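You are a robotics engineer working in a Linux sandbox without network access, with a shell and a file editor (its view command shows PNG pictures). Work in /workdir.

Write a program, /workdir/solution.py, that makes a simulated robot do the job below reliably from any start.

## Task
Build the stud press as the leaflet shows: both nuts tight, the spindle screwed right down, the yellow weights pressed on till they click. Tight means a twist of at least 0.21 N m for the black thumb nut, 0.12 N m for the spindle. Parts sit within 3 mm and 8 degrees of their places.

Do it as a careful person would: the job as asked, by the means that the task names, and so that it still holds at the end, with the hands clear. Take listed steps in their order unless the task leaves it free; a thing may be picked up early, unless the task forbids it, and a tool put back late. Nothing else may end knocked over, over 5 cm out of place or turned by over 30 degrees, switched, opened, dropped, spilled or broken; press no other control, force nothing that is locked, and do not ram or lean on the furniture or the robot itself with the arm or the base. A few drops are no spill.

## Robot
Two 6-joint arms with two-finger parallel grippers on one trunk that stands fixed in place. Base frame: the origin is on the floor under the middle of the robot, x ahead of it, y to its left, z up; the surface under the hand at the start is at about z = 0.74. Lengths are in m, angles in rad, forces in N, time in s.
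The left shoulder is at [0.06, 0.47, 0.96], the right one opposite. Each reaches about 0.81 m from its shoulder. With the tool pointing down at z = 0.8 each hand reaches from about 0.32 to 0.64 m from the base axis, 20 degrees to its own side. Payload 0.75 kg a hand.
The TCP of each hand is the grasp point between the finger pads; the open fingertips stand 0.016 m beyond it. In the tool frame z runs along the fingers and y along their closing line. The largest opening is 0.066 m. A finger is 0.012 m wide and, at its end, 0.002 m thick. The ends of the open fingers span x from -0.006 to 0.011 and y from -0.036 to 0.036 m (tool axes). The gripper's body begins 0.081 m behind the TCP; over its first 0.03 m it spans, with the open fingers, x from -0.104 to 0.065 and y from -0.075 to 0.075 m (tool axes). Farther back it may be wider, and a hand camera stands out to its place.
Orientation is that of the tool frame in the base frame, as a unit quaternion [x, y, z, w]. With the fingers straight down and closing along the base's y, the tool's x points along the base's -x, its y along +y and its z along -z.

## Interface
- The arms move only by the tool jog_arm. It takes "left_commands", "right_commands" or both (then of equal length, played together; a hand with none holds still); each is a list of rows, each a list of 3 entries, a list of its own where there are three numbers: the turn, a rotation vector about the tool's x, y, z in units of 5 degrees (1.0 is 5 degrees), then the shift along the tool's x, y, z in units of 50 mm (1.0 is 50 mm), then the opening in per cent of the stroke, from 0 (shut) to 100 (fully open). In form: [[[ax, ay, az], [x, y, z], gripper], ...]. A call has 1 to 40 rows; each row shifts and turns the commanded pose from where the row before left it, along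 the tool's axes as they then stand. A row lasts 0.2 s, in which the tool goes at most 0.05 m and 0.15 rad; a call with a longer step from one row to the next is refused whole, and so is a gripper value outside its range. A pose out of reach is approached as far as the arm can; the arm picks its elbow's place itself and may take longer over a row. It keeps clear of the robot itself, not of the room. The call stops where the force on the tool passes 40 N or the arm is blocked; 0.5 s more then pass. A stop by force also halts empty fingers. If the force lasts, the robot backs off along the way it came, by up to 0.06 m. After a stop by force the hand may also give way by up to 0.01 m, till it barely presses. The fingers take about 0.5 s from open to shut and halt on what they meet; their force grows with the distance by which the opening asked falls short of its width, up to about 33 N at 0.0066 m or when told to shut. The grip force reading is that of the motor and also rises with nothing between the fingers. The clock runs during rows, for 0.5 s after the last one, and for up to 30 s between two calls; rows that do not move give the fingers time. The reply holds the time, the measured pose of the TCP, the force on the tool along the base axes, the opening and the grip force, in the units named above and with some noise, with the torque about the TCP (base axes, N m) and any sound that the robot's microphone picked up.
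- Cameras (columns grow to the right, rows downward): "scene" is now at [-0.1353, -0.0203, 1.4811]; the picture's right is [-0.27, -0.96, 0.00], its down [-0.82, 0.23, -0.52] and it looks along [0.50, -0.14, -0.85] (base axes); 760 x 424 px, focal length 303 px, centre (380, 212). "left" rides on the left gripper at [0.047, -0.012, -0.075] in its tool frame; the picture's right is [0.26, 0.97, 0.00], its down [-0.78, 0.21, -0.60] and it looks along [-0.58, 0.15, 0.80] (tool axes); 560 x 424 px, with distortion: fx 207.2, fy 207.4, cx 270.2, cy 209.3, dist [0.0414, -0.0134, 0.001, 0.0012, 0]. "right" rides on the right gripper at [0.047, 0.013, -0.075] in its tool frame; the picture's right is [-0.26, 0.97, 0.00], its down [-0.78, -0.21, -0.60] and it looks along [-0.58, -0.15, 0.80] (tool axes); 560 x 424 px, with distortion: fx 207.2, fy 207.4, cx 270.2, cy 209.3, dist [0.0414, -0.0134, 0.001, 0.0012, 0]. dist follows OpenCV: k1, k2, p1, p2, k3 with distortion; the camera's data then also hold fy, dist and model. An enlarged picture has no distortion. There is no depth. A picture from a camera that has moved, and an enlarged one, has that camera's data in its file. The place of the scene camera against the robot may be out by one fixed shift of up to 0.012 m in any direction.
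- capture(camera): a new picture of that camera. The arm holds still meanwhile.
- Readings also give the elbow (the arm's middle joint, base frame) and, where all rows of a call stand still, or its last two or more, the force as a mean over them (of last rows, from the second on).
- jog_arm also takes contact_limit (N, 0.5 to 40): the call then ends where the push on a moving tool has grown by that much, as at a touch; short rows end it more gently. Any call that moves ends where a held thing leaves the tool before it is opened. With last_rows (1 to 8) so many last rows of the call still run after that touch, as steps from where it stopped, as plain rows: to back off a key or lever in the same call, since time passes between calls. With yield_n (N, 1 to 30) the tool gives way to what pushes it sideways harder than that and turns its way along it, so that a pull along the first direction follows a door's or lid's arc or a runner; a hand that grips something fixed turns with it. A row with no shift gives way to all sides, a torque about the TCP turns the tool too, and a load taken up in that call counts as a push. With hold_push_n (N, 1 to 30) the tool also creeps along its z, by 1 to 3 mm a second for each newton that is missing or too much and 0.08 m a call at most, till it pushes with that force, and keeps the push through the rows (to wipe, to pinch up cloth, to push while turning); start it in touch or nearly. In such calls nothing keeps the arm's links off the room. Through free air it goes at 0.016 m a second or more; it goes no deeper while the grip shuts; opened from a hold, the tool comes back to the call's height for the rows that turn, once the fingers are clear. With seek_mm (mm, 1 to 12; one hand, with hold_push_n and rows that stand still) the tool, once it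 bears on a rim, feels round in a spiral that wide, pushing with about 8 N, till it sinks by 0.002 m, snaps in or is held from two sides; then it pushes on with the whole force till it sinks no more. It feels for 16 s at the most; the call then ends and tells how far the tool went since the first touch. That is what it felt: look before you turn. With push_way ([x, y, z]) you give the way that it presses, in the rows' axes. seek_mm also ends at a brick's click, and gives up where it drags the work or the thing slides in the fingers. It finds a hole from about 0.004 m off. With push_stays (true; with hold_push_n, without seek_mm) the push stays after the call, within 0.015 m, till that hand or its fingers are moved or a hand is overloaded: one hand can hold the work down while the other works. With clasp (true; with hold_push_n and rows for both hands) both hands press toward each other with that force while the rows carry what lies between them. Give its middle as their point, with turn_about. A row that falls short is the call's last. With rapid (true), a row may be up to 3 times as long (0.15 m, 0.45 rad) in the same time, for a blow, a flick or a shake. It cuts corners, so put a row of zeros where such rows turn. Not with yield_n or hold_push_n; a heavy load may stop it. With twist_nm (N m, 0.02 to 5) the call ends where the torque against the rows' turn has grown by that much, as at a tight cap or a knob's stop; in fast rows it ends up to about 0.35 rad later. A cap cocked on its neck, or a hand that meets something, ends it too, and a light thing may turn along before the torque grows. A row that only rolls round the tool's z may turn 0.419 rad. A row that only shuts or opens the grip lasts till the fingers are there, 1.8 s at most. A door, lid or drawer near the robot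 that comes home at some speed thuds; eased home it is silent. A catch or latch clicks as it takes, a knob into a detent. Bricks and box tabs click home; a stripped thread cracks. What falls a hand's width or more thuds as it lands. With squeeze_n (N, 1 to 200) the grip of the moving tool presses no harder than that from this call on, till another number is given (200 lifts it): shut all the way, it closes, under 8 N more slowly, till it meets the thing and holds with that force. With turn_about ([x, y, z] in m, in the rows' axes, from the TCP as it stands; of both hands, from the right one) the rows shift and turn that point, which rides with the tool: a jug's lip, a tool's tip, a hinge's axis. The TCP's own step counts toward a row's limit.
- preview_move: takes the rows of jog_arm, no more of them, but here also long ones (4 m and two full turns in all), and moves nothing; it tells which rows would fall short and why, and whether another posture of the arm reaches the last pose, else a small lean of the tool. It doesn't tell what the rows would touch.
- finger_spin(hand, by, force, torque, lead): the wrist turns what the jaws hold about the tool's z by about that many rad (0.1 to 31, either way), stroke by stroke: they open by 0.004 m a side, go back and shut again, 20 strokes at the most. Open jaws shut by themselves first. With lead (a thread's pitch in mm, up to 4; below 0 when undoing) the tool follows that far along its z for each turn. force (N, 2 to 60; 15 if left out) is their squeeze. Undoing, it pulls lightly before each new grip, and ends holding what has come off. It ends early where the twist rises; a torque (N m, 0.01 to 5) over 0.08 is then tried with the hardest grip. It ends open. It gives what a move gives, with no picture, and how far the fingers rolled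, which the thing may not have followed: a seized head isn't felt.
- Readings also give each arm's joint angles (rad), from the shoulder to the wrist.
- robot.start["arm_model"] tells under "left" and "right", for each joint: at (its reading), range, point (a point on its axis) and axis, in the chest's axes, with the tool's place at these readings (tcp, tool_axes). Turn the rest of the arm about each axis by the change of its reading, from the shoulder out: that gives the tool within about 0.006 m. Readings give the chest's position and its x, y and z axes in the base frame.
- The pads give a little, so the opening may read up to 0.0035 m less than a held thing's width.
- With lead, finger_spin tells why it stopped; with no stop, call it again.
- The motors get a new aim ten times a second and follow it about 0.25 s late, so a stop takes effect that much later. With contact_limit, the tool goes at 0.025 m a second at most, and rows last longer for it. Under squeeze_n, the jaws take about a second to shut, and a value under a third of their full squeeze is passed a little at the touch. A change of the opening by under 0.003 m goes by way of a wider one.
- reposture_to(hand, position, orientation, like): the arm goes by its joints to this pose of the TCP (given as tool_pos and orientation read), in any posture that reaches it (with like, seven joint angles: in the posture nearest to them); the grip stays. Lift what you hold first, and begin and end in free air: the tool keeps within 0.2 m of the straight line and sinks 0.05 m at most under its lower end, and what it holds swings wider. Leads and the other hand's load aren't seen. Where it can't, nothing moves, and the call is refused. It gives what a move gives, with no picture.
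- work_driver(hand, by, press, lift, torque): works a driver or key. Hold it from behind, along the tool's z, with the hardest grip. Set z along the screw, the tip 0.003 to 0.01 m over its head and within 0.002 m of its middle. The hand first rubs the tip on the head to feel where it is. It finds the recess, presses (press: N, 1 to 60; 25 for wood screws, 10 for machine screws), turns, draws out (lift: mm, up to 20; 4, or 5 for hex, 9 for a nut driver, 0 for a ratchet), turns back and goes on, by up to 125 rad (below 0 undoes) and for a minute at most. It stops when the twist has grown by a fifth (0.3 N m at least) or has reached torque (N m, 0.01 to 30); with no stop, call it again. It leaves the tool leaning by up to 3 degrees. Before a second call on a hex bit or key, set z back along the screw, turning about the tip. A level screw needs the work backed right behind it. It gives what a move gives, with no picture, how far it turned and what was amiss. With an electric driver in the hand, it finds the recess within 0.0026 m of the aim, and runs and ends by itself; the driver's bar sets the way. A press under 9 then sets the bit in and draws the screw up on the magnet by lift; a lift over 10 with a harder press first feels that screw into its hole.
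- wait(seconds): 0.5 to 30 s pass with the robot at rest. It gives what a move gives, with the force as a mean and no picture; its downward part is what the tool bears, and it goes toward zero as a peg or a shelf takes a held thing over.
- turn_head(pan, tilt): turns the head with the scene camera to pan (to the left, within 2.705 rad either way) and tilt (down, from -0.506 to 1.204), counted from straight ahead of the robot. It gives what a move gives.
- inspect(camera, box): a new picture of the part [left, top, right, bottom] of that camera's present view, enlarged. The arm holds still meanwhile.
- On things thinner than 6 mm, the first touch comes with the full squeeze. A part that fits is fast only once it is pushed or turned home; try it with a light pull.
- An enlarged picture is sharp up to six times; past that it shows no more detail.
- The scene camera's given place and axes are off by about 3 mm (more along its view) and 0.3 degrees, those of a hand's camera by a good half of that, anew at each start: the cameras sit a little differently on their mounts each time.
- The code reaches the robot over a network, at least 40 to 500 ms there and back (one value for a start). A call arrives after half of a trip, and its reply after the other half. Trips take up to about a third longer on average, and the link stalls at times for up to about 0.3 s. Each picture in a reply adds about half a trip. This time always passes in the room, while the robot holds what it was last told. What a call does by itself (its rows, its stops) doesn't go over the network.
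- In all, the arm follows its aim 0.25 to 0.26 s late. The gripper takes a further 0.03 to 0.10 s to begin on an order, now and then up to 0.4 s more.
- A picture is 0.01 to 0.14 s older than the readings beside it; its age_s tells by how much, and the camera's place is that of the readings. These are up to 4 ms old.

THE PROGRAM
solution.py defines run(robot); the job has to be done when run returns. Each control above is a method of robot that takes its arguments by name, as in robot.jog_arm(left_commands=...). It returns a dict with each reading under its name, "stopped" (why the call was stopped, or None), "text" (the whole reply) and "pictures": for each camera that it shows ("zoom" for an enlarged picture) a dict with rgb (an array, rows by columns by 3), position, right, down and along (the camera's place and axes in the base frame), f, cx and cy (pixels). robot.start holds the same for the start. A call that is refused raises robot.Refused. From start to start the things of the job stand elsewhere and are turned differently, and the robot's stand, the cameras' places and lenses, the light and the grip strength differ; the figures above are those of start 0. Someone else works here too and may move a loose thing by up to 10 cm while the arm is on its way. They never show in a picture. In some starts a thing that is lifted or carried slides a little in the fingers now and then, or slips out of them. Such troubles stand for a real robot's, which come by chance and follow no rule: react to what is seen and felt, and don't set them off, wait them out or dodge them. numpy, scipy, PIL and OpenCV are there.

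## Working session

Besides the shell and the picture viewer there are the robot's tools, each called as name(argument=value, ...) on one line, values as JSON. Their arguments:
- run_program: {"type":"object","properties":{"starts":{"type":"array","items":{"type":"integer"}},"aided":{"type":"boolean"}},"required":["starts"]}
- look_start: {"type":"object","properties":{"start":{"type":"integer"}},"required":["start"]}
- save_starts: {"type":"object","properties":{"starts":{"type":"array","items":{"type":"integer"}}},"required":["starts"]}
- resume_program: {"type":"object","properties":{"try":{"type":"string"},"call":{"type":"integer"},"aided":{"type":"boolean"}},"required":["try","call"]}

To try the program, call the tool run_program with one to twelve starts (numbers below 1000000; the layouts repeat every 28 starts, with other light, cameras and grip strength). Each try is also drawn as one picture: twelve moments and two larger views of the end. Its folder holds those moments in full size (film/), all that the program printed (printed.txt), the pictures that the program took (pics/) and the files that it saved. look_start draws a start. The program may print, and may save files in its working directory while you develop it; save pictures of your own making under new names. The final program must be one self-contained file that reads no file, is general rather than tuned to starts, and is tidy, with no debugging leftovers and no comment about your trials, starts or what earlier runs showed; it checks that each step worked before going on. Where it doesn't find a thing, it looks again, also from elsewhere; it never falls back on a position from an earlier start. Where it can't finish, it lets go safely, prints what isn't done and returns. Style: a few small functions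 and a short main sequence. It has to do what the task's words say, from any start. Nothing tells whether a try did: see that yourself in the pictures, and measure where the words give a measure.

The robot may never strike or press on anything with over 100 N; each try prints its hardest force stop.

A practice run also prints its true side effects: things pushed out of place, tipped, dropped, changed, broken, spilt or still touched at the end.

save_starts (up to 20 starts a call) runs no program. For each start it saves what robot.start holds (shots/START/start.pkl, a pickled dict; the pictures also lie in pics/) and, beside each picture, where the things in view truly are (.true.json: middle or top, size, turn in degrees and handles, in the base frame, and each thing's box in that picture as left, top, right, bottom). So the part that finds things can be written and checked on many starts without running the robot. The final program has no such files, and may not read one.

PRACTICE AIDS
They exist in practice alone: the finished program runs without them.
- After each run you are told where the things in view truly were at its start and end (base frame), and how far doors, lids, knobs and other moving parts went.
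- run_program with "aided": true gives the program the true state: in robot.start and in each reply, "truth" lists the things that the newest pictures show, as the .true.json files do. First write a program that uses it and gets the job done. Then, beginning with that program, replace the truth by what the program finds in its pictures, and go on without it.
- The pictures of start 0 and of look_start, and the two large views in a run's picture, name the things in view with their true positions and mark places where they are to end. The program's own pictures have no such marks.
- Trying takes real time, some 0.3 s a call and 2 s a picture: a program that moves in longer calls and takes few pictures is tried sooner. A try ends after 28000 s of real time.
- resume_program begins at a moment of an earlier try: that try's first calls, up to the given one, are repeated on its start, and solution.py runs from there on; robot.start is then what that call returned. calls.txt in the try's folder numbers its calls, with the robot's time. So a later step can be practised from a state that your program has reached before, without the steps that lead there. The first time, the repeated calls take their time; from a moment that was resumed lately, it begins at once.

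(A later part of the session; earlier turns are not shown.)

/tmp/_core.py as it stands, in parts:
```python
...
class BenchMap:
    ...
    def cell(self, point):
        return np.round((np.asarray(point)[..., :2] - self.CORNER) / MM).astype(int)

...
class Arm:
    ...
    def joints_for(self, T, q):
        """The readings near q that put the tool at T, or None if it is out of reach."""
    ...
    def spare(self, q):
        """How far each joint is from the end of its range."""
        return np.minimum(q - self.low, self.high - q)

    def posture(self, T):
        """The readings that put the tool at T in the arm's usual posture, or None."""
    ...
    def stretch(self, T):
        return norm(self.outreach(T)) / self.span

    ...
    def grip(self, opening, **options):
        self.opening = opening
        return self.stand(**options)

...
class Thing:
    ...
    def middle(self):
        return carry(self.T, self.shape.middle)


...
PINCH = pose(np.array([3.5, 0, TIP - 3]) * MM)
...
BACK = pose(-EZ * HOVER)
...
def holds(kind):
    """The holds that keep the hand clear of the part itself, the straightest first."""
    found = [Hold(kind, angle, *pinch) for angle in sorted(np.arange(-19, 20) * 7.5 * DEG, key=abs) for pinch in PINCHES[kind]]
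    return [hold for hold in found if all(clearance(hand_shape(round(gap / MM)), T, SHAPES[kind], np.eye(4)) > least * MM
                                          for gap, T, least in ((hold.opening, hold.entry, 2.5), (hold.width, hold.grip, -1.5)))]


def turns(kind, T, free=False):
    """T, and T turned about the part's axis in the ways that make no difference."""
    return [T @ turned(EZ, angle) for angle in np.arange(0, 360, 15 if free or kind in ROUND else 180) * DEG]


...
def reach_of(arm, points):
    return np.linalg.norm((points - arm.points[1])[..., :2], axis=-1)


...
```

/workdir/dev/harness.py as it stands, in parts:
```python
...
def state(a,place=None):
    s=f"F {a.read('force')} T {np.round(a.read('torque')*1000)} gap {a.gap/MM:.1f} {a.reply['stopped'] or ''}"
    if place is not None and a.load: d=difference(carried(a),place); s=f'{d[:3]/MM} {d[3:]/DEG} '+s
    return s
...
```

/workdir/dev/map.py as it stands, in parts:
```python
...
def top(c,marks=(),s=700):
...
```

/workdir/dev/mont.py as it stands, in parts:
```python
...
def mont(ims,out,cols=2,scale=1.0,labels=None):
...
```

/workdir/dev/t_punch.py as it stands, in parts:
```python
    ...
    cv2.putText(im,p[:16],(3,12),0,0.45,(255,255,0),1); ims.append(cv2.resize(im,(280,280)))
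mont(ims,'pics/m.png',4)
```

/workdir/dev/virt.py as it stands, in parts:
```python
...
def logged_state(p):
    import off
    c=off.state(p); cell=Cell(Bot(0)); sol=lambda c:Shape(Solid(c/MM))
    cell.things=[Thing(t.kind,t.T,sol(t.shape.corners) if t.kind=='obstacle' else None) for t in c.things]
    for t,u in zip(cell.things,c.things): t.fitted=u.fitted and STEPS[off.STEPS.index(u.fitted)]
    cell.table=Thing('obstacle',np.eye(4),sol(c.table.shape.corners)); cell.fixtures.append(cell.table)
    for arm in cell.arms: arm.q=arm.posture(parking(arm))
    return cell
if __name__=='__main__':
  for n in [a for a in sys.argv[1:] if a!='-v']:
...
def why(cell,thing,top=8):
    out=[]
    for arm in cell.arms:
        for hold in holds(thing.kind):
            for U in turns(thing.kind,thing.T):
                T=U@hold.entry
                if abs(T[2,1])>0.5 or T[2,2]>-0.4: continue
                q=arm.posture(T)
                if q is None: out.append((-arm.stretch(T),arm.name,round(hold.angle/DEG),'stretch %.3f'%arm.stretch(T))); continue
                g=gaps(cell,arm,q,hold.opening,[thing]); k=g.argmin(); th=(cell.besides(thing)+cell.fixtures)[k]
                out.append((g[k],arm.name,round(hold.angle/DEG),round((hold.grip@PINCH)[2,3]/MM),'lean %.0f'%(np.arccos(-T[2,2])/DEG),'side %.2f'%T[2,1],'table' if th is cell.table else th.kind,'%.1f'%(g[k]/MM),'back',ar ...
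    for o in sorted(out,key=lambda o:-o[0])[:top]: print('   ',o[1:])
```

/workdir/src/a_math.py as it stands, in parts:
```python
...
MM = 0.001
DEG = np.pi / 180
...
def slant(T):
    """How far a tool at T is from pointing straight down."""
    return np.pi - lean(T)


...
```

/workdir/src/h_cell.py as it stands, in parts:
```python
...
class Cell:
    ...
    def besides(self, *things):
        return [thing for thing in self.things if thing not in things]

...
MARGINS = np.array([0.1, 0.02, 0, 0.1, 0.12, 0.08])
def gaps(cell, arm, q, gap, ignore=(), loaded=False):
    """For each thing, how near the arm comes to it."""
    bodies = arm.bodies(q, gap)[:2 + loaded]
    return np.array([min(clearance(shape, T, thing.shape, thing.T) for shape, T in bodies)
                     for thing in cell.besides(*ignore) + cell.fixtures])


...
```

```bash
cd /workdir && cat src/e_arm.py; ls runs/034_start20 | head -30; cat dev/off.py dev/map.py
```

```text
# ---------------------------------------------------------------- the arms

JOINTS = [0, 1, 3, 4, 5, 6]
DEAD_BAND = np.array([5.6, 15.3, 11, 3.4, 4.2, 6.2]) * 1e-3
SAG = np.array([0, -17, -12, 0, 1.5, 0]) * 1e-3
SAG_RANGE = np.array([3, 10, 9, 5, 5, 4]) * 1e-3
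STROKE = 0.066
PLACE_FIRST = np.diag([1, 1, 1, 0.03, 0.03, 0.03])


class Arm:
    """One arm: its kinematics, their calibration, and moves that allow for the joints' friction."""

    def __init__(self, robot, name):
        self.robot, self.name, self.side = robot, name, 1 if name == "left" else -1
        model, chest = robot.start["arm_model"][name], np.array(robot.start["chest position"])
        self.rest, limits = (np.array(model[k])[JOINTS] for k in ("at", "range"))
        self.low, self.high = limits[:, 0] + 0.05, limits[:, 1] - 0.05
        self.low[4] = 0.15
        self.axes = unit(np.array(model["axis"])[JOINTS])
        self.points = np.array(model["point"])[JOINTS] + chest
        self.rest_tool = pose(model["tcp"] + chest, square_axes(model["tool_axes"]))
        self.read_mount = inverse(self.rest_tool) @ View(robot.start["pictures"][name]).T
        self.mount, self.offsets, self.fix = self.read_mount, np.zeros(6), np.eye(4)
        self.sag, self.opening, self.bench_tone = SAG, STROKE, None
        self.load = self.hold = self.load_pose = self.gripped_pose = None
        self.snapped = False
        self.note(robot.start)
        self.command, self.lost = self.q + SAG, np.ones(6, bool)

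    def chain(self, q):
        """The tool pose at the joint angles q, with each joint's axis and a point on it."""
        R, t, axes, points = np.eye(3), np.zeros(3), np.empty((6, 3)), np.empty((6, 3))
        for k in range(6):
            axes[k], points[k] = R @ self.axes[k], R @ self.points[k] + t
            R = R @ rot(self.axes[k] * (q[k] - self.rest[k]))
            t = points[k] - R @ self.points[k]
        return pose(t, R) @ self.rest_tool, axes, points

    def jacobian(self, q):
        T, axes, points = self.chain(q)
        return T, np.vstack([np.cross(axes, T[:3, 3] - points).T, axes.T])

    def tool_at(self, q):
        return self.fix @ self.chain(q + self.offsets)[0]

    @property
    def tool(self):
        return self.tool_at(self.q)

    def joints_for(self, T, q):
        """The readings near q that put the tool at T, or None if it is out of reach."""
        if self.stretch(T) > 0.993:
            return None
        for _ in range(25):
            now, J = self.jacobian(q + self.offsets)
            step = np.linalg.solve(J.T @ J + 1e-6 * np.eye(6), J.T @ difference(inverse(self.fix) @ T, now))
            q = q + step / max(1, abs(step).max() / 0.5)
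            if abs(step).max() < 2e-4:
                q[5] = wrapped(q[5])
                return q if self.spare(q).min() > 0 else None
        return None

    def joints_passing(self, T, q):
        """Readings near q that put the tool at T's place, turned as nearly like T as the joints allow."""
        for _ in range(12):
            now, J = self.jacobian(q + self.offsets)
            J, error, step, free = PLACE_FIRST @ J, PLACE_FIRST @ difference(inverse(self.fix) @ T, now), np.zeros(6), np.ones(6, bool)
            for _ in range(2):
                K = J * free
                step += np.linalg.solve(K.T @ K + 1e-6 * np.eye(6), K.T @ (error - J @ step))
                step /= max(1, abs(step).max() / 0.4)
                free[:5] &= self.spare(q + step)[:5] >= 0
                step[:5] = ((q + step).clip(self.low, self.high) - q)[:5]
            q = q + step
            if abs(step).max() < 1e-3:
                break
        return q.clip(self.low, self.high)

    def spare(self, q):
        """How far each joint is from the end of its range."""
        return np.minimum(q - self.low, self.high - q)

    def posture(self, T):
        """The readings that put the tool at T in the arm's usual posture, or None."""
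        q, out = np.array([0, 0.5, 1.1, 0, 1.4, 0]), self.outreach(T)
        if self.stretch(T) > 0.993 or norm(out[:2]) < 0.17:
            return None
        for k, now in ((0, lambda U: self.outreach(U)), (5, lambda U: U[:3, 0])):
            U, axes, _ = self.chain(q)
            q[k] = np.arctan2(np.cross(now(U), now(T)) @ axes[k], np.cross(now(U), axes[k]) @ np.cross(now(T), axes[k]))
        return self.joints_for(T, q)

    def outreach(self, T):
        """From the shoulder to the wrist, with the tool at T."""
        return carry(inverse(self.fix) @ T @ inverse(self.rest_tool), self.points[4]) - self.points[1]

    def stretch(self, T):
        return norm(self.outreach(T)) / self.span

    def drawn_in(self, T):
        """T, moved toward the shoulder as far as it takes to reach it."""
        out = self.outreach(T)
        excess = norm(out[:2]) - np.sqrt((0.975 * self.span) ** 2 - out[2] ** 2)
        return pose(T[:3, 3] - unit(out * (1, 1, 0)) * max(excess, 0), T[:3, :3])

    def bodies(self, q, gap):
        """The shapes of hand, forearm and load, with their poses."""
        T, (_, _, points) = self.tool_at(q), self.chain(q + self.offsets)
        along = unit(points[3] - points[4])
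        across = unit(np.cross(EZ, along))
        found = [(hand_shape(round(gap / MM), 3), T), (FOREARM, pose(points[4], np.column_stack([across, np.cross(along, across), along])))]
        return found + ([(self.load.shape, T @ self.load_pose)] if self.load else [])

    @property
    def span(self):
        return norm(self.points[2] - self.points[1]) + norm(self.points[4] - self.points[2])

    def wound(self, q=None):
        """How far the wrist is rolled in the direction that screws things down."""
        return -self.side * (self.q if q is None else q)[5]

    def joints_behind(self, T, q, turn_noise):
        """Joint readings q, sharpened by the tool pose T that was read with them."""
        now, J = self.jacobian(q)
        weights = np.r_[[1 / 6e-5] * 3, [1 / turn_noise] * 3][:, None] ** 2
        return q + np.linalg.solve(J.T @ (weights * J) + np.eye(6) / 6e-4 ** 2,
                                   (weights * J).T @ difference(T, now))

    def note(self, reply):
        self.reply = reply
        read = pose(self.read("tool_pos"), from_quaternion(self.read("orientation")))
        self.q = self.joints_behind(read, self.read("joint angles")[JOINTS], 7e-4)
        self.gap = float(self.read("finger_gap"))
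        return reply

    def read(self, what):
        return np.array(self.reply[f"{self.name}_{what}"])

    def play(self, rows, **options):
        """Runs rows (turn, shift); says whether they ran to their end."""
        percent = float(np.clip(100 * self.opening / STROKE, 0, 100))
        rows = [[list(turn / (5 * DEG)), list(shift / 0.05), percent] for turn, shift in rows]
        stopped = self.note(self.robot.jog_arm(**{self.name + "_commands": rows}, **options))["stopped"]
        self.snapped |= any(sound in self.reply["text"].partition("heard")[2] for sound in ("snap", "click"))
        if stopped or "hold_push_n" in options or "out of reach" in self.reply["text"]:
            self.command, self.lost = self.q + self.sag, np.ones(6, bool)
        if self.load and self.gap < self.hold.width - 6 * MM:
            kind, self.load = self.load.kind, None
            raise Trouble(f"the {kind} slipped out of the fingers")
        return not stopped

    def stand(self, count=1, **options):
        return self.play([(np.zeros(3), np.zeros(3))] * count, **options)

    def push(self, force):
        return self.stand(10, hold_push_n=force, push_way=list(-self.tool[2, :3]))

    def roll(self, by, rate=0.4, **options):
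        count = int(abs(by) / rate) + 1
        self.command = self.command - np.eye(6)[5] * self.side * by
        return self.play([(EZ * by / count, np.zeros(3))] * count, **options)

    def follow(self, path, still=0, free=True, **options):
        """Goes through the joint readings in path, leading each joint by its dead band. Free moves teach the sag."""
        rows, aim, way, mark, turning = [], self.chain(self.command)[0], np.zeros(6), self.q, self.q
        for q in path:
            now = np.where(abs(q - mark) > 6e-4, np.sign(q - mark), way)
            way, mark, turning = now, np.where(abs(q - mark) > 6e-4, q, mark), np.where(now == way, turning, mark)
            self.command = q + self.sag + 0.88 * way * DEAD_BAND
            step = difference(self.chain(self.command)[0], aim)
            count = int(max(norm(step[:3]) / 0.049, norm(step[3:]) / 0.149)) + 1
            for _ in range(count):
                rows.append((aim[:3, :3].T @ step[3:] / count, aim[:3, :3].T @ step[:3] / count))
                aim = nudged(aim, step / count)
        rows += [(np.zeros(3), np.zeros(3))] * still
        if not all(self.play(rows[begin:begin + 40], **options) for begin in range(0, len(rows), 40)):
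            return False
        if free:
            lag, slid = self.command - self.sag - self.q, way * (self.q - turning) > 1.5e-3
            slid |= (way == 0) & (abs(self.q - turning) > 3e-3)
            miss = lag - np.where(slid, np.sign(self.q - turning) * DEAD_BAND, lag.clip(-DEAD_BAND, DEAD_BAND))
            miss *= np.where(self.lost, 1, 0.25 if len(path) < 3 else 0.6)
            sag = np.where(self.lost, self.sag, (self.sag + miss).clip(SAG - SAG_RANGE, SAG + SAG_RANGE))
            self.command, self.sag, self.lost = self.command - miss + sag - self.sag, sag, self.lost & ~slid
        return True

    def line(self, goal, q=None, stride=0.03, end=None):
        """Joint readings for a straight move of the tool from q to goal, or None."""
        q = self.q if q is None else q
        end = self.joints_for(goal, q) if end is None else end
        if end is None:
            return None
        start, first, path = self.tool_at(q)[:3, 3], q, []
        count = int(max(norm(goal[:3, 3] - start) / stride, abs(end - q)[[0, 3, 5]].max() / 0.11,
                        norm(difference(goal, self.tool_at(q))[3:]) / 0.11)) + 1
        for part in np.arange(1, count) / count:
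            between = first + part * (end - first)
            T = pose(start + part * (goal[:3, 3] - start), self.tool_at(between)[:3, :3])
            path.append(self.joints_passing(T, between) if self.stretch(T) < 0.999 else between)
        return path + [end]

    def move(self, goal, stride=0.03, **options):
        path = self.line(goal, stride=stride)
        if path is None:
            raise Trouble(f"the {self.name} hand can't reach there")
        return self.follow(path, **options)

    def nudge(self, goal, scale, **options):
        """A short move to goal, give or take scale, with as few joints as may be: those at rest don't waver."""
        error, J = difference(goal, self.tool) / scale, self.jacobian(self.q)[1] / scale[:, None]
        for joints in ([1], [3, 5], [1, 3, 5], [3, 4, 5], [1, 3, 4, 5], [0, 1, 3, 4, 5]):
            step = np.zeros(6)
            step[joints] = np.linalg.lstsq(J[:, joints], error, rcond=None)[0]
            if norm(error - J @ step) < 0.9:
                return self.follow([self.q + step], **options)
        return self.move(goal, **options)

    def settle(self, goal, across, along, turn, tries=8):
        """Corrects until the tool is at goal, within so many mm across and up, and degrees."""
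        scale = spreads(across, along, turn, turn).diagonal()
        for _ in range(tries):
            error = difference(goal, self.tool) / scale
            if max(norm(error[:2]), abs(error[2]), norm(error[3:])) < 1:
                return True
            self.nudge(goal, scale)
        return False

    def grip(self, opening, **options):
        self.opening = opening
        return self.stand(**options)

    @property
    def shape(self):
        return hand_shape(round(self.gap / MM))

    def mask(self, view):
        for finger in self.shape.solids[:4]:
            pixels = view.project(carry(view.T @ inverse(self.mount), np.vstack(finger.edge_points)))
            cv2.fillConvexPoly(view.blocked, cv2.convexHull(pixels.round().astype(np.int32)), 1)
        view.blocked = cv2.dilate(view.blocked, np.ones((int(view.focal[0] / 80) * 2 + 3,) * 2, np.uint8))
        return view

    def snap(self):
        """A picture of the hand camera, posed by the calibrated arm."""
        view = View(self.robot.capture(camera=self.name)["pictures"][self.name])
        self.q = self.joints_behind(view.T @ inverse(self.read_mount), self.q, 1e-4)
        view.T = self.chain(self.q + self.offsets)[0] @ self.mount
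        if self.bench_tone is not None:
            view.bench_tone = self.bench_tone
        return self.mask(view)

    def look(self, bench):
        """A picture of the hand camera, posed by the bench's grain, which also corrects the tool's pose."""
        view = self.snap()
        expected = view.T
        if not bench.locate(view, [5]):
            view.T = self.fix @ expected
        self.fix = view.T @ inverse(expected)
        return view

    def zoom(self, view, point, radius):
        """An enlarged picture round a point, taken from where view was."""
        half = np.clip(radius * view.focal[0] / norm(point - view.eye) * 1.2, 36, 150) * np.array([4 / 3, 1])
        middle = np.clip(view.project(point), half, view.size - half)
        box = [int(v) for v in np.r_[middle - half, middle + half]]
        close = View(self.robot.inspect(camera=self.name, box=box)["pictures"]["zoom"])
        close.T = view.T
        return self.mask(close)
calls.txt
film
film.png
log.txt
pics
plays.pkl
printed.txt
s0044_look_spindle.pkl
s0045_survey.pkl
s0130_survey.pkl
s0216_survey.pkl
s0421_trouble.pkl
s0433_survey.pkl
s0433_trouble.pkl
s0441_survey.pkl
s0441_trouble.pkl
s0449_survey.pkl
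s0449_trouble.pkl
s0457_survey.pkl
s0457_trouble.pkl
s0465_survey.pkl
s0465_trouble.pkl
s0473_end.pkl
s0473_survey.pkl
s0473_trouble.pkl
solution.py
v0049_measure_bush.pkl
v0053_measure_bush.pkl
v0059_measure_bush.pkl
v0062_check_load_bush.pkl
"""offline access to logged runs"""
import sys,os; sys.path.insert(0,'/workdir'); sys.path.insert(0,'/workdir/dev')
from lib import *
_h=open('/workdir/dev/harness.py').read(); exec(_h[_h.index('def packed'):_h.index('def said')],globals())
class Bot:
    Refused=Exception
    def __init__(s,n): s.start=pickle.load(open(f'/workdir/shots/{n}/start.pkl','rb'))
def state(path):
    d=logged(path); c=Cell(Bot(0)); c.things=unflat(d['things']); c.table=Thing('obstacle',np.eye(4),Shape(Solid(d['table']/MM))); c.fixtures.append(c.table); c.views=d['views']; c.truth=d['truth']
    for a,x in zip(c.arms,d['arms']):
        a.__dict__.update(x); a.load=x['load'] and Thing(x['load'],np.eye(4))
    return c
def overlay(v,items,others=(),gamma=0.8):
    im=(255*(v.rgb/255.)**gamma).astype(np.uint8)
    for s,T in items:
        for x,y in v.project(s.outline(T,v,others)[0])[::2]: cv2.circle(im,(int(x*16),int(y*16)),14,(255,0,255),-1,cv2.LINE_AA,4)
    return im
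"""top view of a cell"""
from off import *
def top(c,marks=(),s=700):
    im=np.full((int(0.62*s),int(1.25*s),3),255,np.uint8); px=lambda P:np.column_stack([(0.65-P[:,1])*s,(0.78-P[:,0])*s]).astype(np.int32)
    cv2.polylines(im,[cv2.convexHull(px(c.table.shape.corners))],True,(0,160,0),1)
    for t in c.things:
        for so in t.shape.solids: cv2.polylines(im,[cv2.convexHull(px(carry(t.T,so.corners)))],True,(150,150,150) if t.kind=='obstacle' else (0,0,0),1)
        if t.kind in SHAPES: cv2.putText(im,t.kind[:3],tuple(int(v) for v in px(t.middle[None])[0]),0,0.35,(200,0,0),1)
    for a in c.arms: cv2.circle(im,tuple(int(v) for v in px(a.points[1][None])[0]),int(0.555*s),(0,0,255),1)
    for P,col in marks: cv2.circle(im,tuple(int(v) for v in px(np.array(P)[None])[0]),2,col,-1)
    return im
```

```bash
cd /workdir && for n in 20 21 22 25; do ls runs/034_start$n | grep -E '^s.*pkl' | tr '\n' ' '; echo; cat runs/034_start$n/printed.txt | cut -c1-150 | head -20; done
cat > dev/t_tops.py <<'E'
from map import *
import glob
ims=[]
for p in sys.argv[1:]:
    c=state(p); im=top(c); cv2.putText(im,p,(5,15),0,0.5,(0,0,0),1); ims.append(im)
mont(ims,'pics/m.png',2)
E
./py dev/t_tops.py 034_start20/s0433_survey 034_start25/$(ls runs/034_start25 | grep _survey | tail -1 | sed s/.pkl//) 034_start21/$(ls runs/034_start21 | grep _survey | tail -1 | sed s/.pkl//) 034_start22/$(ls runs/034_start22 | grep _survey | tail -1 | sed s/.pkl//) 2>&1 | tail -5
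```

```text
s0044_look_spindle.pkl s0045_survey.pkl s0130_survey.pkl s0216_survey.pkl s0421_trouble.pkl s0433_survey.pkl s0433_trouble.pkl s0441_survey.pkl s0441_trouble.pkl s0449_survey.pkl s0449_trouble.pkl s0457_survey.pkl s0457_trouble.pkl s0465_survey.pkl s0465_trouble.pkl s0473_end.pkl s0473_survey.pkl s0473_trouble.pkl 
That didn't work: neither hand can take the bush
That didn't work: neither hand can take the bush
That didn't work: neither hand can take the bush
That didn't work: neither hand can take the bush
That didn't work: neither hand can take the bush
That didn't work: neither hand can take the bush
That didn't work: neither hand can take the bush
dev cap reached
s0046_look_spindle.pkl s0049_look_spindle.pkl s0052_look_spindle.pkl s0055_look_spindle.pkl s0057_look_spindle.pkl s0060_look_spindle.pkl s0062_look_spindle.pkl s0065_look_spindle.pkl s0067_look_spindle.pkl s0070_look_spindle.pkl s0072_look_spindle.pkl s0075_look_spindle.pkl s0077_look_spindle.pkl s0079_look_punch.pkl s0082_look_punch.pkl s0085_look_punch.pkl s0086_survey.pkl s0169_survey.pkl s0279_survey.pkl s0338_survey.pkl s0413_survey.pkl s0432_survey.pkl s0452_survey.pkl s0488_trouble.pkl s0503_look_fence.pkl s0504_survey.pkl s0749_trouble.pkl s0764_look_punch.pkl s0767_look_punch.pkl s0770_look_punch.pkl s0773_look_punch.pkl s0775_look_punch.pkl s0778_look_punch.pkl s0780_look_punch.pkl s0784_look_punch.pkl s0786_look_punch.pkl s0789_look_punch.pkl s0791_look_punch.pkl s0792_survey.pkl s0896_trouble.pkl s0911_look_washer.pkl s0914_look_washer.pkl s0917_look_washer.pkl s0919_look_washer.pkl s0920_survey.pkl s1164_trouble.pkl s1177_survey.pkl s1287_trouble.pkl s1300_survey.pkl s1583_trouble.pkl s1596_end.pkl s1596_survey.pkl s1596_trouble.pkl 
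That didn't work: the fence isn't where it was
That didn't work: the punch slipped out of the fingers
That didn't work: the washer doesn't sit right
That didn't work: the nut doesn't get tight
That didn't work: the nut doesn't get tight
That didn't work: neither hand can take the spindle
That didn't work: neither hand can take the spindle
dev cap reached
s0042_survey.pkl s0072_trouble.pkl s0084_survey.pkl s0084_trouble.pkl s0092_survey.pkl s0092_trouble.pkl s0100_survey.pkl s0100_trouble.pkl s0108_survey.pkl s0108_trouble.pkl s0116_survey.pkl s0116_trouble.pkl s0124_end.pkl s0124_survey.pkl s0124_trouble.pkl 
That didn't work: neither hand can take the cross bar
That didn't work: neither hand can take the cross bar
That didn't work: neither hand can take the cross bar
That didn't work: neither hand can take the cross bar
That didn't work: neither hand can take the cross bar
That didn't work: neither hand can take the cross bar
That didn't work: neither hand can take the cross bar
dev cap reached
s0044_survey.pkl s0067_survey.pkl s0156_survey.pkl s0198_trouble.pkl s0213_look_fence.pkl s0214_survey.pkl s0409_trouble.pkl s0422_survey.pkl s0422_trouble.pkl s0431_survey.pkl s0431_trouble.pkl s0440_survey.pkl s0440_trouble.pkl s0449_survey.pkl s0449_trouble.pkl s0458_end.pkl s0458_survey.pkl s0458_trouble.pkl 
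That didn't work: the fence isn't where it was
That didn't work: neither hand can take the bush
That didn't work: neither hand can take the bush
That didn't work: neither hand can take the bush
That didn't work: neither hand can take the bush
That didn't work: neither hand can take the bush
That didn't work: neither hand can take the bush
dev cap reached
```

View /workdir/pics/m.png

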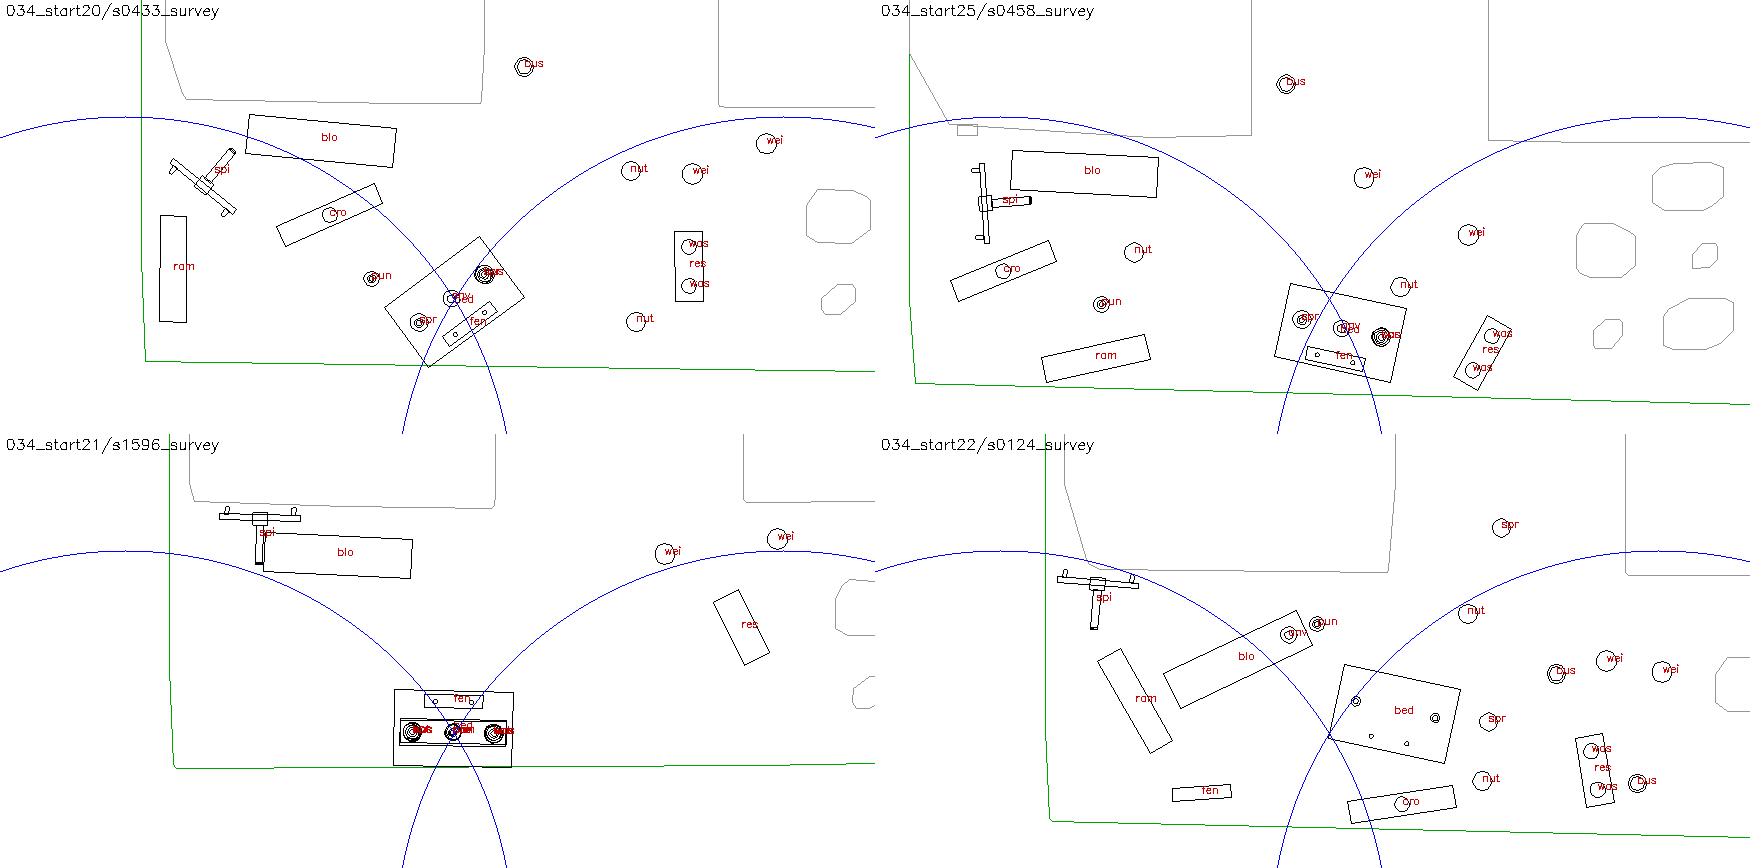

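```bash
cd /workdir && cat > dev/t_why.py <<'E'
from virt import *
def why2(cell,thing,top=8):
    out=[]
    for arm in cell.arms:
        for hold in holds(thing.kind):
            for U in turns(thing.kind,thing.T):
                T=U@hold.entry
                if abs(T[2,1])>0.6 or T[2,2]>-0.05: continue
                q=arm.posture(T); st=max(arm.stretch(T),arm.stretch(T@BACK))
                if q is None: out.append((-1-arm.stretch(T),arm.name,round(hold.angle/DEG),'stretch %.3f'%arm.stretch(T))); continue
                g=gaps(cell,arm,q,hold.opening,[thing]); k=g.argmin(); th=(cell.besides(thing)+cell.fixtures)[k]
                qb=arm.joints_for(T@BACK,q)
                out.append((g[k],arm.name,round(hold.angle/DEG),round((hold.grip@PINCH)[2,3]/MM),'slant %.0f'%(slant(T)/DEG),'T22 %.2f side %.2f'%(T[2,2],T[2,1]),'table' if th is cell.table else th.kind,'%.1f'%(g[k]/MM),'st %.3f'%st,'spare',None if qb is None else (arm.spare(np.array([q,qb])).min(0)-MARGINS).round(2).tolist()))
    for o in sorted(out,key=lambda o:-o[0])[:top]: print('   ',*o[1:])
if __name__=='__main__':
  for a in sys.argv[1:]:
    p,k=a.split(':'); cell=logged_state(p)
    for t in cell.loose:
        if t.kind==k.replace('_',' '): print(p,k,t.middle.round(3),[round(reach_of(a,t.middle),3) for a in cell.arms]); why2(cell,t)
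E
./py dev/t_why.py 034_start20/s0433_survey:bush 034_start25/s0458_survey:bush 034_start21/s1596_survey:spindle 034_start22/s0124_survey:cross_bar 2>&1 | tail -50; grep -n "def slant" -A6 src/a_math.py; grep -n "def lean" -A4 src/a_math.py;  grep -n "def pointing_down" -A6 src/a_math.py
```

```text
034_start20/s0433_survey bush [ 0.68 -0.1   0.75] [np.float64(0.845), np.float64(0.726)]
    right -52 13 slant 52 T22 -0.61 side 0.00 table 8.4 st 0.934 spare None
    right -60 13 slant 60 T22 -0.50 side 0.00 table 0.1 st 0.926 spare [2.45, -0.02, 0.88, 0.92, 0.01, 0.73]
    right 52 13 slant 52 T22 -0.61 side 0.00 table -14.0 st 0.939 spare [2.44, -0.02, 0.81, 1.58, 0.01, 0.92]
    right 60 13 slant 60 T22 -0.50 side 0.00 table -34.1 st 0.923 spare [2.45, -0.02, 0.9, 0.86, 0.02, 1.66]
    right -75 stretch 0.899
    right 75 stretch 0.899
    right 68 stretch 0.901
    right -68 stretch 0.903
034_start25/s0458_survey bush [0.66 0.06 0.75] [np.float64(0.725), np.float64(0.802)]
    left 45 13 slant 45 T22 -0.71 side 0.00 obstacle -13.9 st 0.951 spare [2.28, -0.01, 0.74, 2.64, 0.0, 0.02]
    left -52 13 slant 52 T22 -0.61 side 0.00 obstacle -15.7 st 0.932 spare None
    left -52 5 slant 52 T22 -0.61 side 0.00 obstacle -19.6 st 0.934 spare None
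    left -52 13 slant 52 T22 -0.61 side 0.00 obstacle -29.5 st 0.938 spare [2.36, -0.0, 0.82, 1.64, -0.05, 1.5]
    left 52 13 slant 52 T22 -0.61 side 0.00 obstacle -30.5 st 0.932 spare [2.36, 0.0, 0.85, 1.52, -0.06, 0.84]
    left 52 5 slant 52 T22 -0.61 side 0.00 obstacle -35.2 st 0.934 spare [2.36, -0.02, 0.84, 1.47, -0.06, 0.86]
    left -75 stretch 0.898
    left 75 stretch 0.898
034_start21/s1596_survey spindle [0.64 0.28 0.75] [np.float64(0.606), np.float64(0.944)]
    left -120 21 slant 31 T22 -0.86 side 0.08 block -14.1 st 0.815 spare [2.45, 0.34, 1.35, 2.32, 0.22, 2.07]
    left -142 28 slant 53 T22 -0.60 side 0.08 block -14.2 st 0.737 spare [2.39, 0.33, 1.2, 0.85, 0.18, 0.57]
    left -135 28 slant 46 T22 -0.70 side 0.08 block -14.2 st 0.761 spare [2.41, 0.35, 1.28, 1.33, 0.08, 1.06]
    left -128 21 slant 38 T22 -0.79 side 0.08 block -14.3 st 0.780 spare [2.43, 0.36, 1.37, 1.89, 0.1, 1.64]
    left 128 28 slant 38 T22 -0.79 side -0.08 block -14.3 st 0.783 spare [2.43, 0.35, 1.37, 1.87, 0.1, 1.07]
    left 112 22 slant 23 T22 -0.92 side -0.08 block -14.3 st 0.844 spare [2.47, 0.3, 1.24, 2.54, 0.38, 0.41]
    left -135 21 slant 46 T22 -0.70 side 0.08 block -14.3 st 0.750 spare [2.4, 0.36, 1.25, 1.29, 0.09, 1.02]
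    left 135 28 slant 46 T22 -0.70 side -0.08 block -14.3 st 0.754 spare [2.41, 0.34, 1.26, 1.27, 0.09, 1.68]
034_start22/s0124_survey cross_bar [ 0.25 -0.1   0.75] [np.float64(0.604), np.float64(0.414)]
    right -52 9 slant 52 T22 -0.61 side 0.00 obstacle -1.9 st 0.507 spare [2.15, 0.54, 0.68, 0.93, 0.52, 0.08]
    right 45 9 slant 45 T22 -0.71 side 0.00 obstacle -2.6 st 0.513 spare [2.11, 0.59, 0.7, 1.03, 0.37, 2.38]
    right -45 9 slant 45 T22 -0.71 side 0.00 obstacle -3.3 st 0.517 spare [2.1, 0.6, 0.71, 1.04, 0.36, 0.25]
    right 38 9 slant 38 T22 -0.79 side 0.00 obstacle -4.0 st 0.528 spare [2.06, 0.64, 0.75, 1.24, 0.22, 2.07]
    right -38 9 slant 38 T22 -0.79 side 0.00 obstacle -4.7 st 0.533 spare [2.05, 0.65, 0.76, 1.26, 0.21, 0.52]
    right -30 9 slant 30 T22 -0.87 side 0.00 obstacle -5.3 st 0.556 spare [2.0, 0.67, 0.83, 1.64, 0.12, 0.94]
    right 30 9 slant 30 T22 -0.87 side 0.00 obstacle -5.4 st 0.550 spare [2.01, 0.67, 0.82, 1.6, 0.12, 1.63]
    right -22 8 slant 22 T22 -0.92 side 0.00 obstacle -5.8 st 0.584 spare [1.94, 0.67, 0.92, 2.13, 0.12, 1.46]
92:def slant(T):
93-    """How far a tool at T is from pointing straight down."""
94-    return np.pi - lean(T)
95-
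96-
97-def wrapped(angle, period=2 * np.pi):
98-    return (angle + period / 2) % period - period / 2
88:def lean(T):
89-    return float(np.arccos(np.clip(T[2, 2], -1, 1)))
90-
91-
92-def slant(T):
111:def pointing_down(position, yaw=0.0, tilt=(0, 0)):
112-    """A tool pose with the fingers down, then leant by the horizontal rotation vector tilt."""
113-    return pose(position, rot([*tilt, 0]) @ rot(EZ * yaw) @ np.diag([-1.0, 1, -1]))
```

```bash
cd /workdir && cat > dev/t_lim.py <<'E'
from virt import *
st=pickle.load(open('shots/0/start.pkl','rb'))
m=st['arm_model']['right']
for k in ('at','range','point','axis'): print(k,np.round(m[k],3).tolist())
print(m['tcp'])
cell=logged_state('034_start20/s0433_survey'); a=cell.arms[1]; print(a.span,a.low,a.high)
t=[t for t in cell.loose if t.kind=='bush'][0]
for hold in holds('bush'):
    for U in turns('bush',t.T):
        T=U@hold.entry
        if T[2,2]>-0.2 or a.stretch(T)>0.993: continue
        a.low[4]=-1.5; a.high[1]=3
        q=a.posture(T)
        if q is not None:
            g=gaps(cell,a,q,hold.opening,[t]);
            if g.min()>0: print(round(hold.angle/DEG),round(hold.width/MM),q.round(2),round(a.stretch(T),3),round(g.min()/MM,1))
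E
./py dev/t_lim.py | tail -50; cat runs/034_start20/log.txt | grep -n -i "bush" | head -12 | cut -c1-170
```

```text
at [0.427, -0.096, 0.0, 1.575, 0.001, 1.682, 0.424]
range [[-3.054, 3.054], [-1.815, 1.222], [0.0, 0.0], [0.035, 3.107], [-3.054, 3.054], [-1.833, 2.199], [-3.054, 3.054]]
point [[0.06, -0.47, -0.048], [0.06, -0.47, 0.0], [0.06, -0.47, 0.0], [0.088, -0.457, 0.304], [0.269, -0.375, 0.323], [0.36, -0.334, 0.332], [0.358, -0.334, 0.227]]
axis [[0.0, 0.0, 1.0], [-0.414, 0.91, 0.0], [0.0, 0.0, 0.0], [-0.414, 0.91, 0.0], [0.906, 0.412, 0.092], [-0.414, 0.91, 0.001], [-0.018, -0.007, -1.0]]
[0.3562, -0.3351, 0.1321]
0.6058102810629685 [-3.   -1.77  0.08 -3.    0.15 -3.  ] [3.   1.17 3.06 3.   2.15 3.  ]
-38 20 [ 0.54  1.31  0.45 -0.01  0.73  0.02] 0.992 9.8
38 20 [0.48 1.31 0.46 0.27 0.76 2.7 ] 0.992 9.8
38 27 [0.48 1.33 0.44 0.27 0.75 2.7 ] 0.992 2.0
-45 20 [ 0.6   1.23  0.68 -0.48  0.53  0.67] 0.971 9.2
-45 20 [ 0.54  1.19  0.76 -0.03  0.41  0.04] 0.96 9.2
-45 20 [ 0.47  1.22  0.69  0.46  0.51 -0.63] 0.969 9.2
-45 27 [ 0.6   1.25  0.67 -0.49  0.53  0.68] 0.973 1.4
-45 27 [ 0.54  1.2   0.75 -0.03  0.4   0.04] 0.961 1.4
-45 27 [ 0.47  1.24  0.68  0.46  0.51 -0.64] 0.971 1.4
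45 20 [ 0.61  1.21  0.73 -0.52  0.5  -2.43] 0.964 6.3
45 20 [0.47 1.2  0.75 0.49 0.48 2.47] 0.962 6.3
45 20 [0.41 1.35 0.45 0.64 0.78 2.17] 0.992 6.3
-52 20 [ 0.68  1.31  0.58 -0.91  0.68  1.24] 0.982 8.4
-52 20 [ 0.62  1.18  0.85 -0.91  0.36  1.09] 0.947 8.4
-52 20 [ 0.54  1.14  0.93 -0.08  0.15  0.09] 0.934 8.4
-52 20 [ 0.46  1.17  0.87  0.89  0.33 -1.06] 0.944 8.4
-52 20 [ 0.4   1.29  0.62  0.92  0.65 -1.25] 0.977 8.4
-52 27 [ 0.68  1.33  0.56 -0.92  0.68  1.25] 0.983 0.6
-52 27 [ 0.62  1.2   0.84 -0.92  0.35  1.11] 0.948 0.6
-52 27 [ 0.54  1.16  0.92 -0.09  0.15  0.1 ] 0.935 0.6
-52 27 [ 0.46  1.19  0.86  0.9   0.32 -1.08] 0.946 0.6
-52 27 [ 0.4   1.31  0.61  0.93  0.64 -1.25] 0.979 0.6
-60 20 [ 0.7   1.29  0.71 -1.25  0.62  1.58] 0.968 0.1
-60 20 [ 0.62  1.17  0.95 -1.58  0.31  1.77] 0.929 0.1
-60 20 [ 0.54  1.14  1.03  0.2  -0.08 -0.19] 0.914 0.1
-60 20 [ 0.46  1.17  0.97  1.63  0.28 -1.8 ] 0.926 0.1
-60 20 [ 0.38  1.27  0.74  1.28  0.59 -1.6 ] 0.963 0.1
9:[  45    119] > shift [nut@[326, -179, 740] bush@[398, -136, 740]]
10:[  45    119] > pick R bush@[398, -136, 740] hold0~0w20
11:[  49    167]     measure bush [ 398.4 -135.7  740. ] lean 0.0 d [0.1 0.3 0. ] [0. 0. 0.] q 0.62
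12:[  53    171]     measure bush [ 398.3 -135.8  740. ] lean 0.0 d [-0.1 -0.1  0. ] [0. 0. 0.] q 0.57
13:[  59    177]     measure bush [ 398.7 -135.   740.4] lean 0.7 d [0.4 0.8 0.4] [-0.2 -0.6  0. ] q 0.60
15:[  62    179]     check_load bush [ 400.  -133.5  786.3] lean 1.1 d [-0.  -0.   0.2] [-0.2 -0.3 -0. ] q 0.53
16:[  65    183]     check_load bush [ 399.5 -241.4  770.4] lean 0.2 d [-0.1  0.1  0. ] [ 0.2 -0.1  0. ] q 0.56
17:[  73    192]     measure bush [ 401.1 -238.4  740. ] lean 0.0 d [-0.2 -0.2  0. ] [0. 0. 0.] q 0.61
111:[ 385    640] > do_step step4:bush
112:[ 385    640] > pick R bush@[401, -238, 740] hold-7~0w20
113:[ 388    661]     measure bush [ 401.4 -238.5  740. ] lean 0.0 d [ 0.3 -0.1  0. ] [0. 0. 0.] q 0.62
114:[ 391    664]     measure bush [ 401.2 -238.5  740. ] lean 0.0 d [-0.2 -0.   0. ] [0. 0. 0.] q 0.59
```

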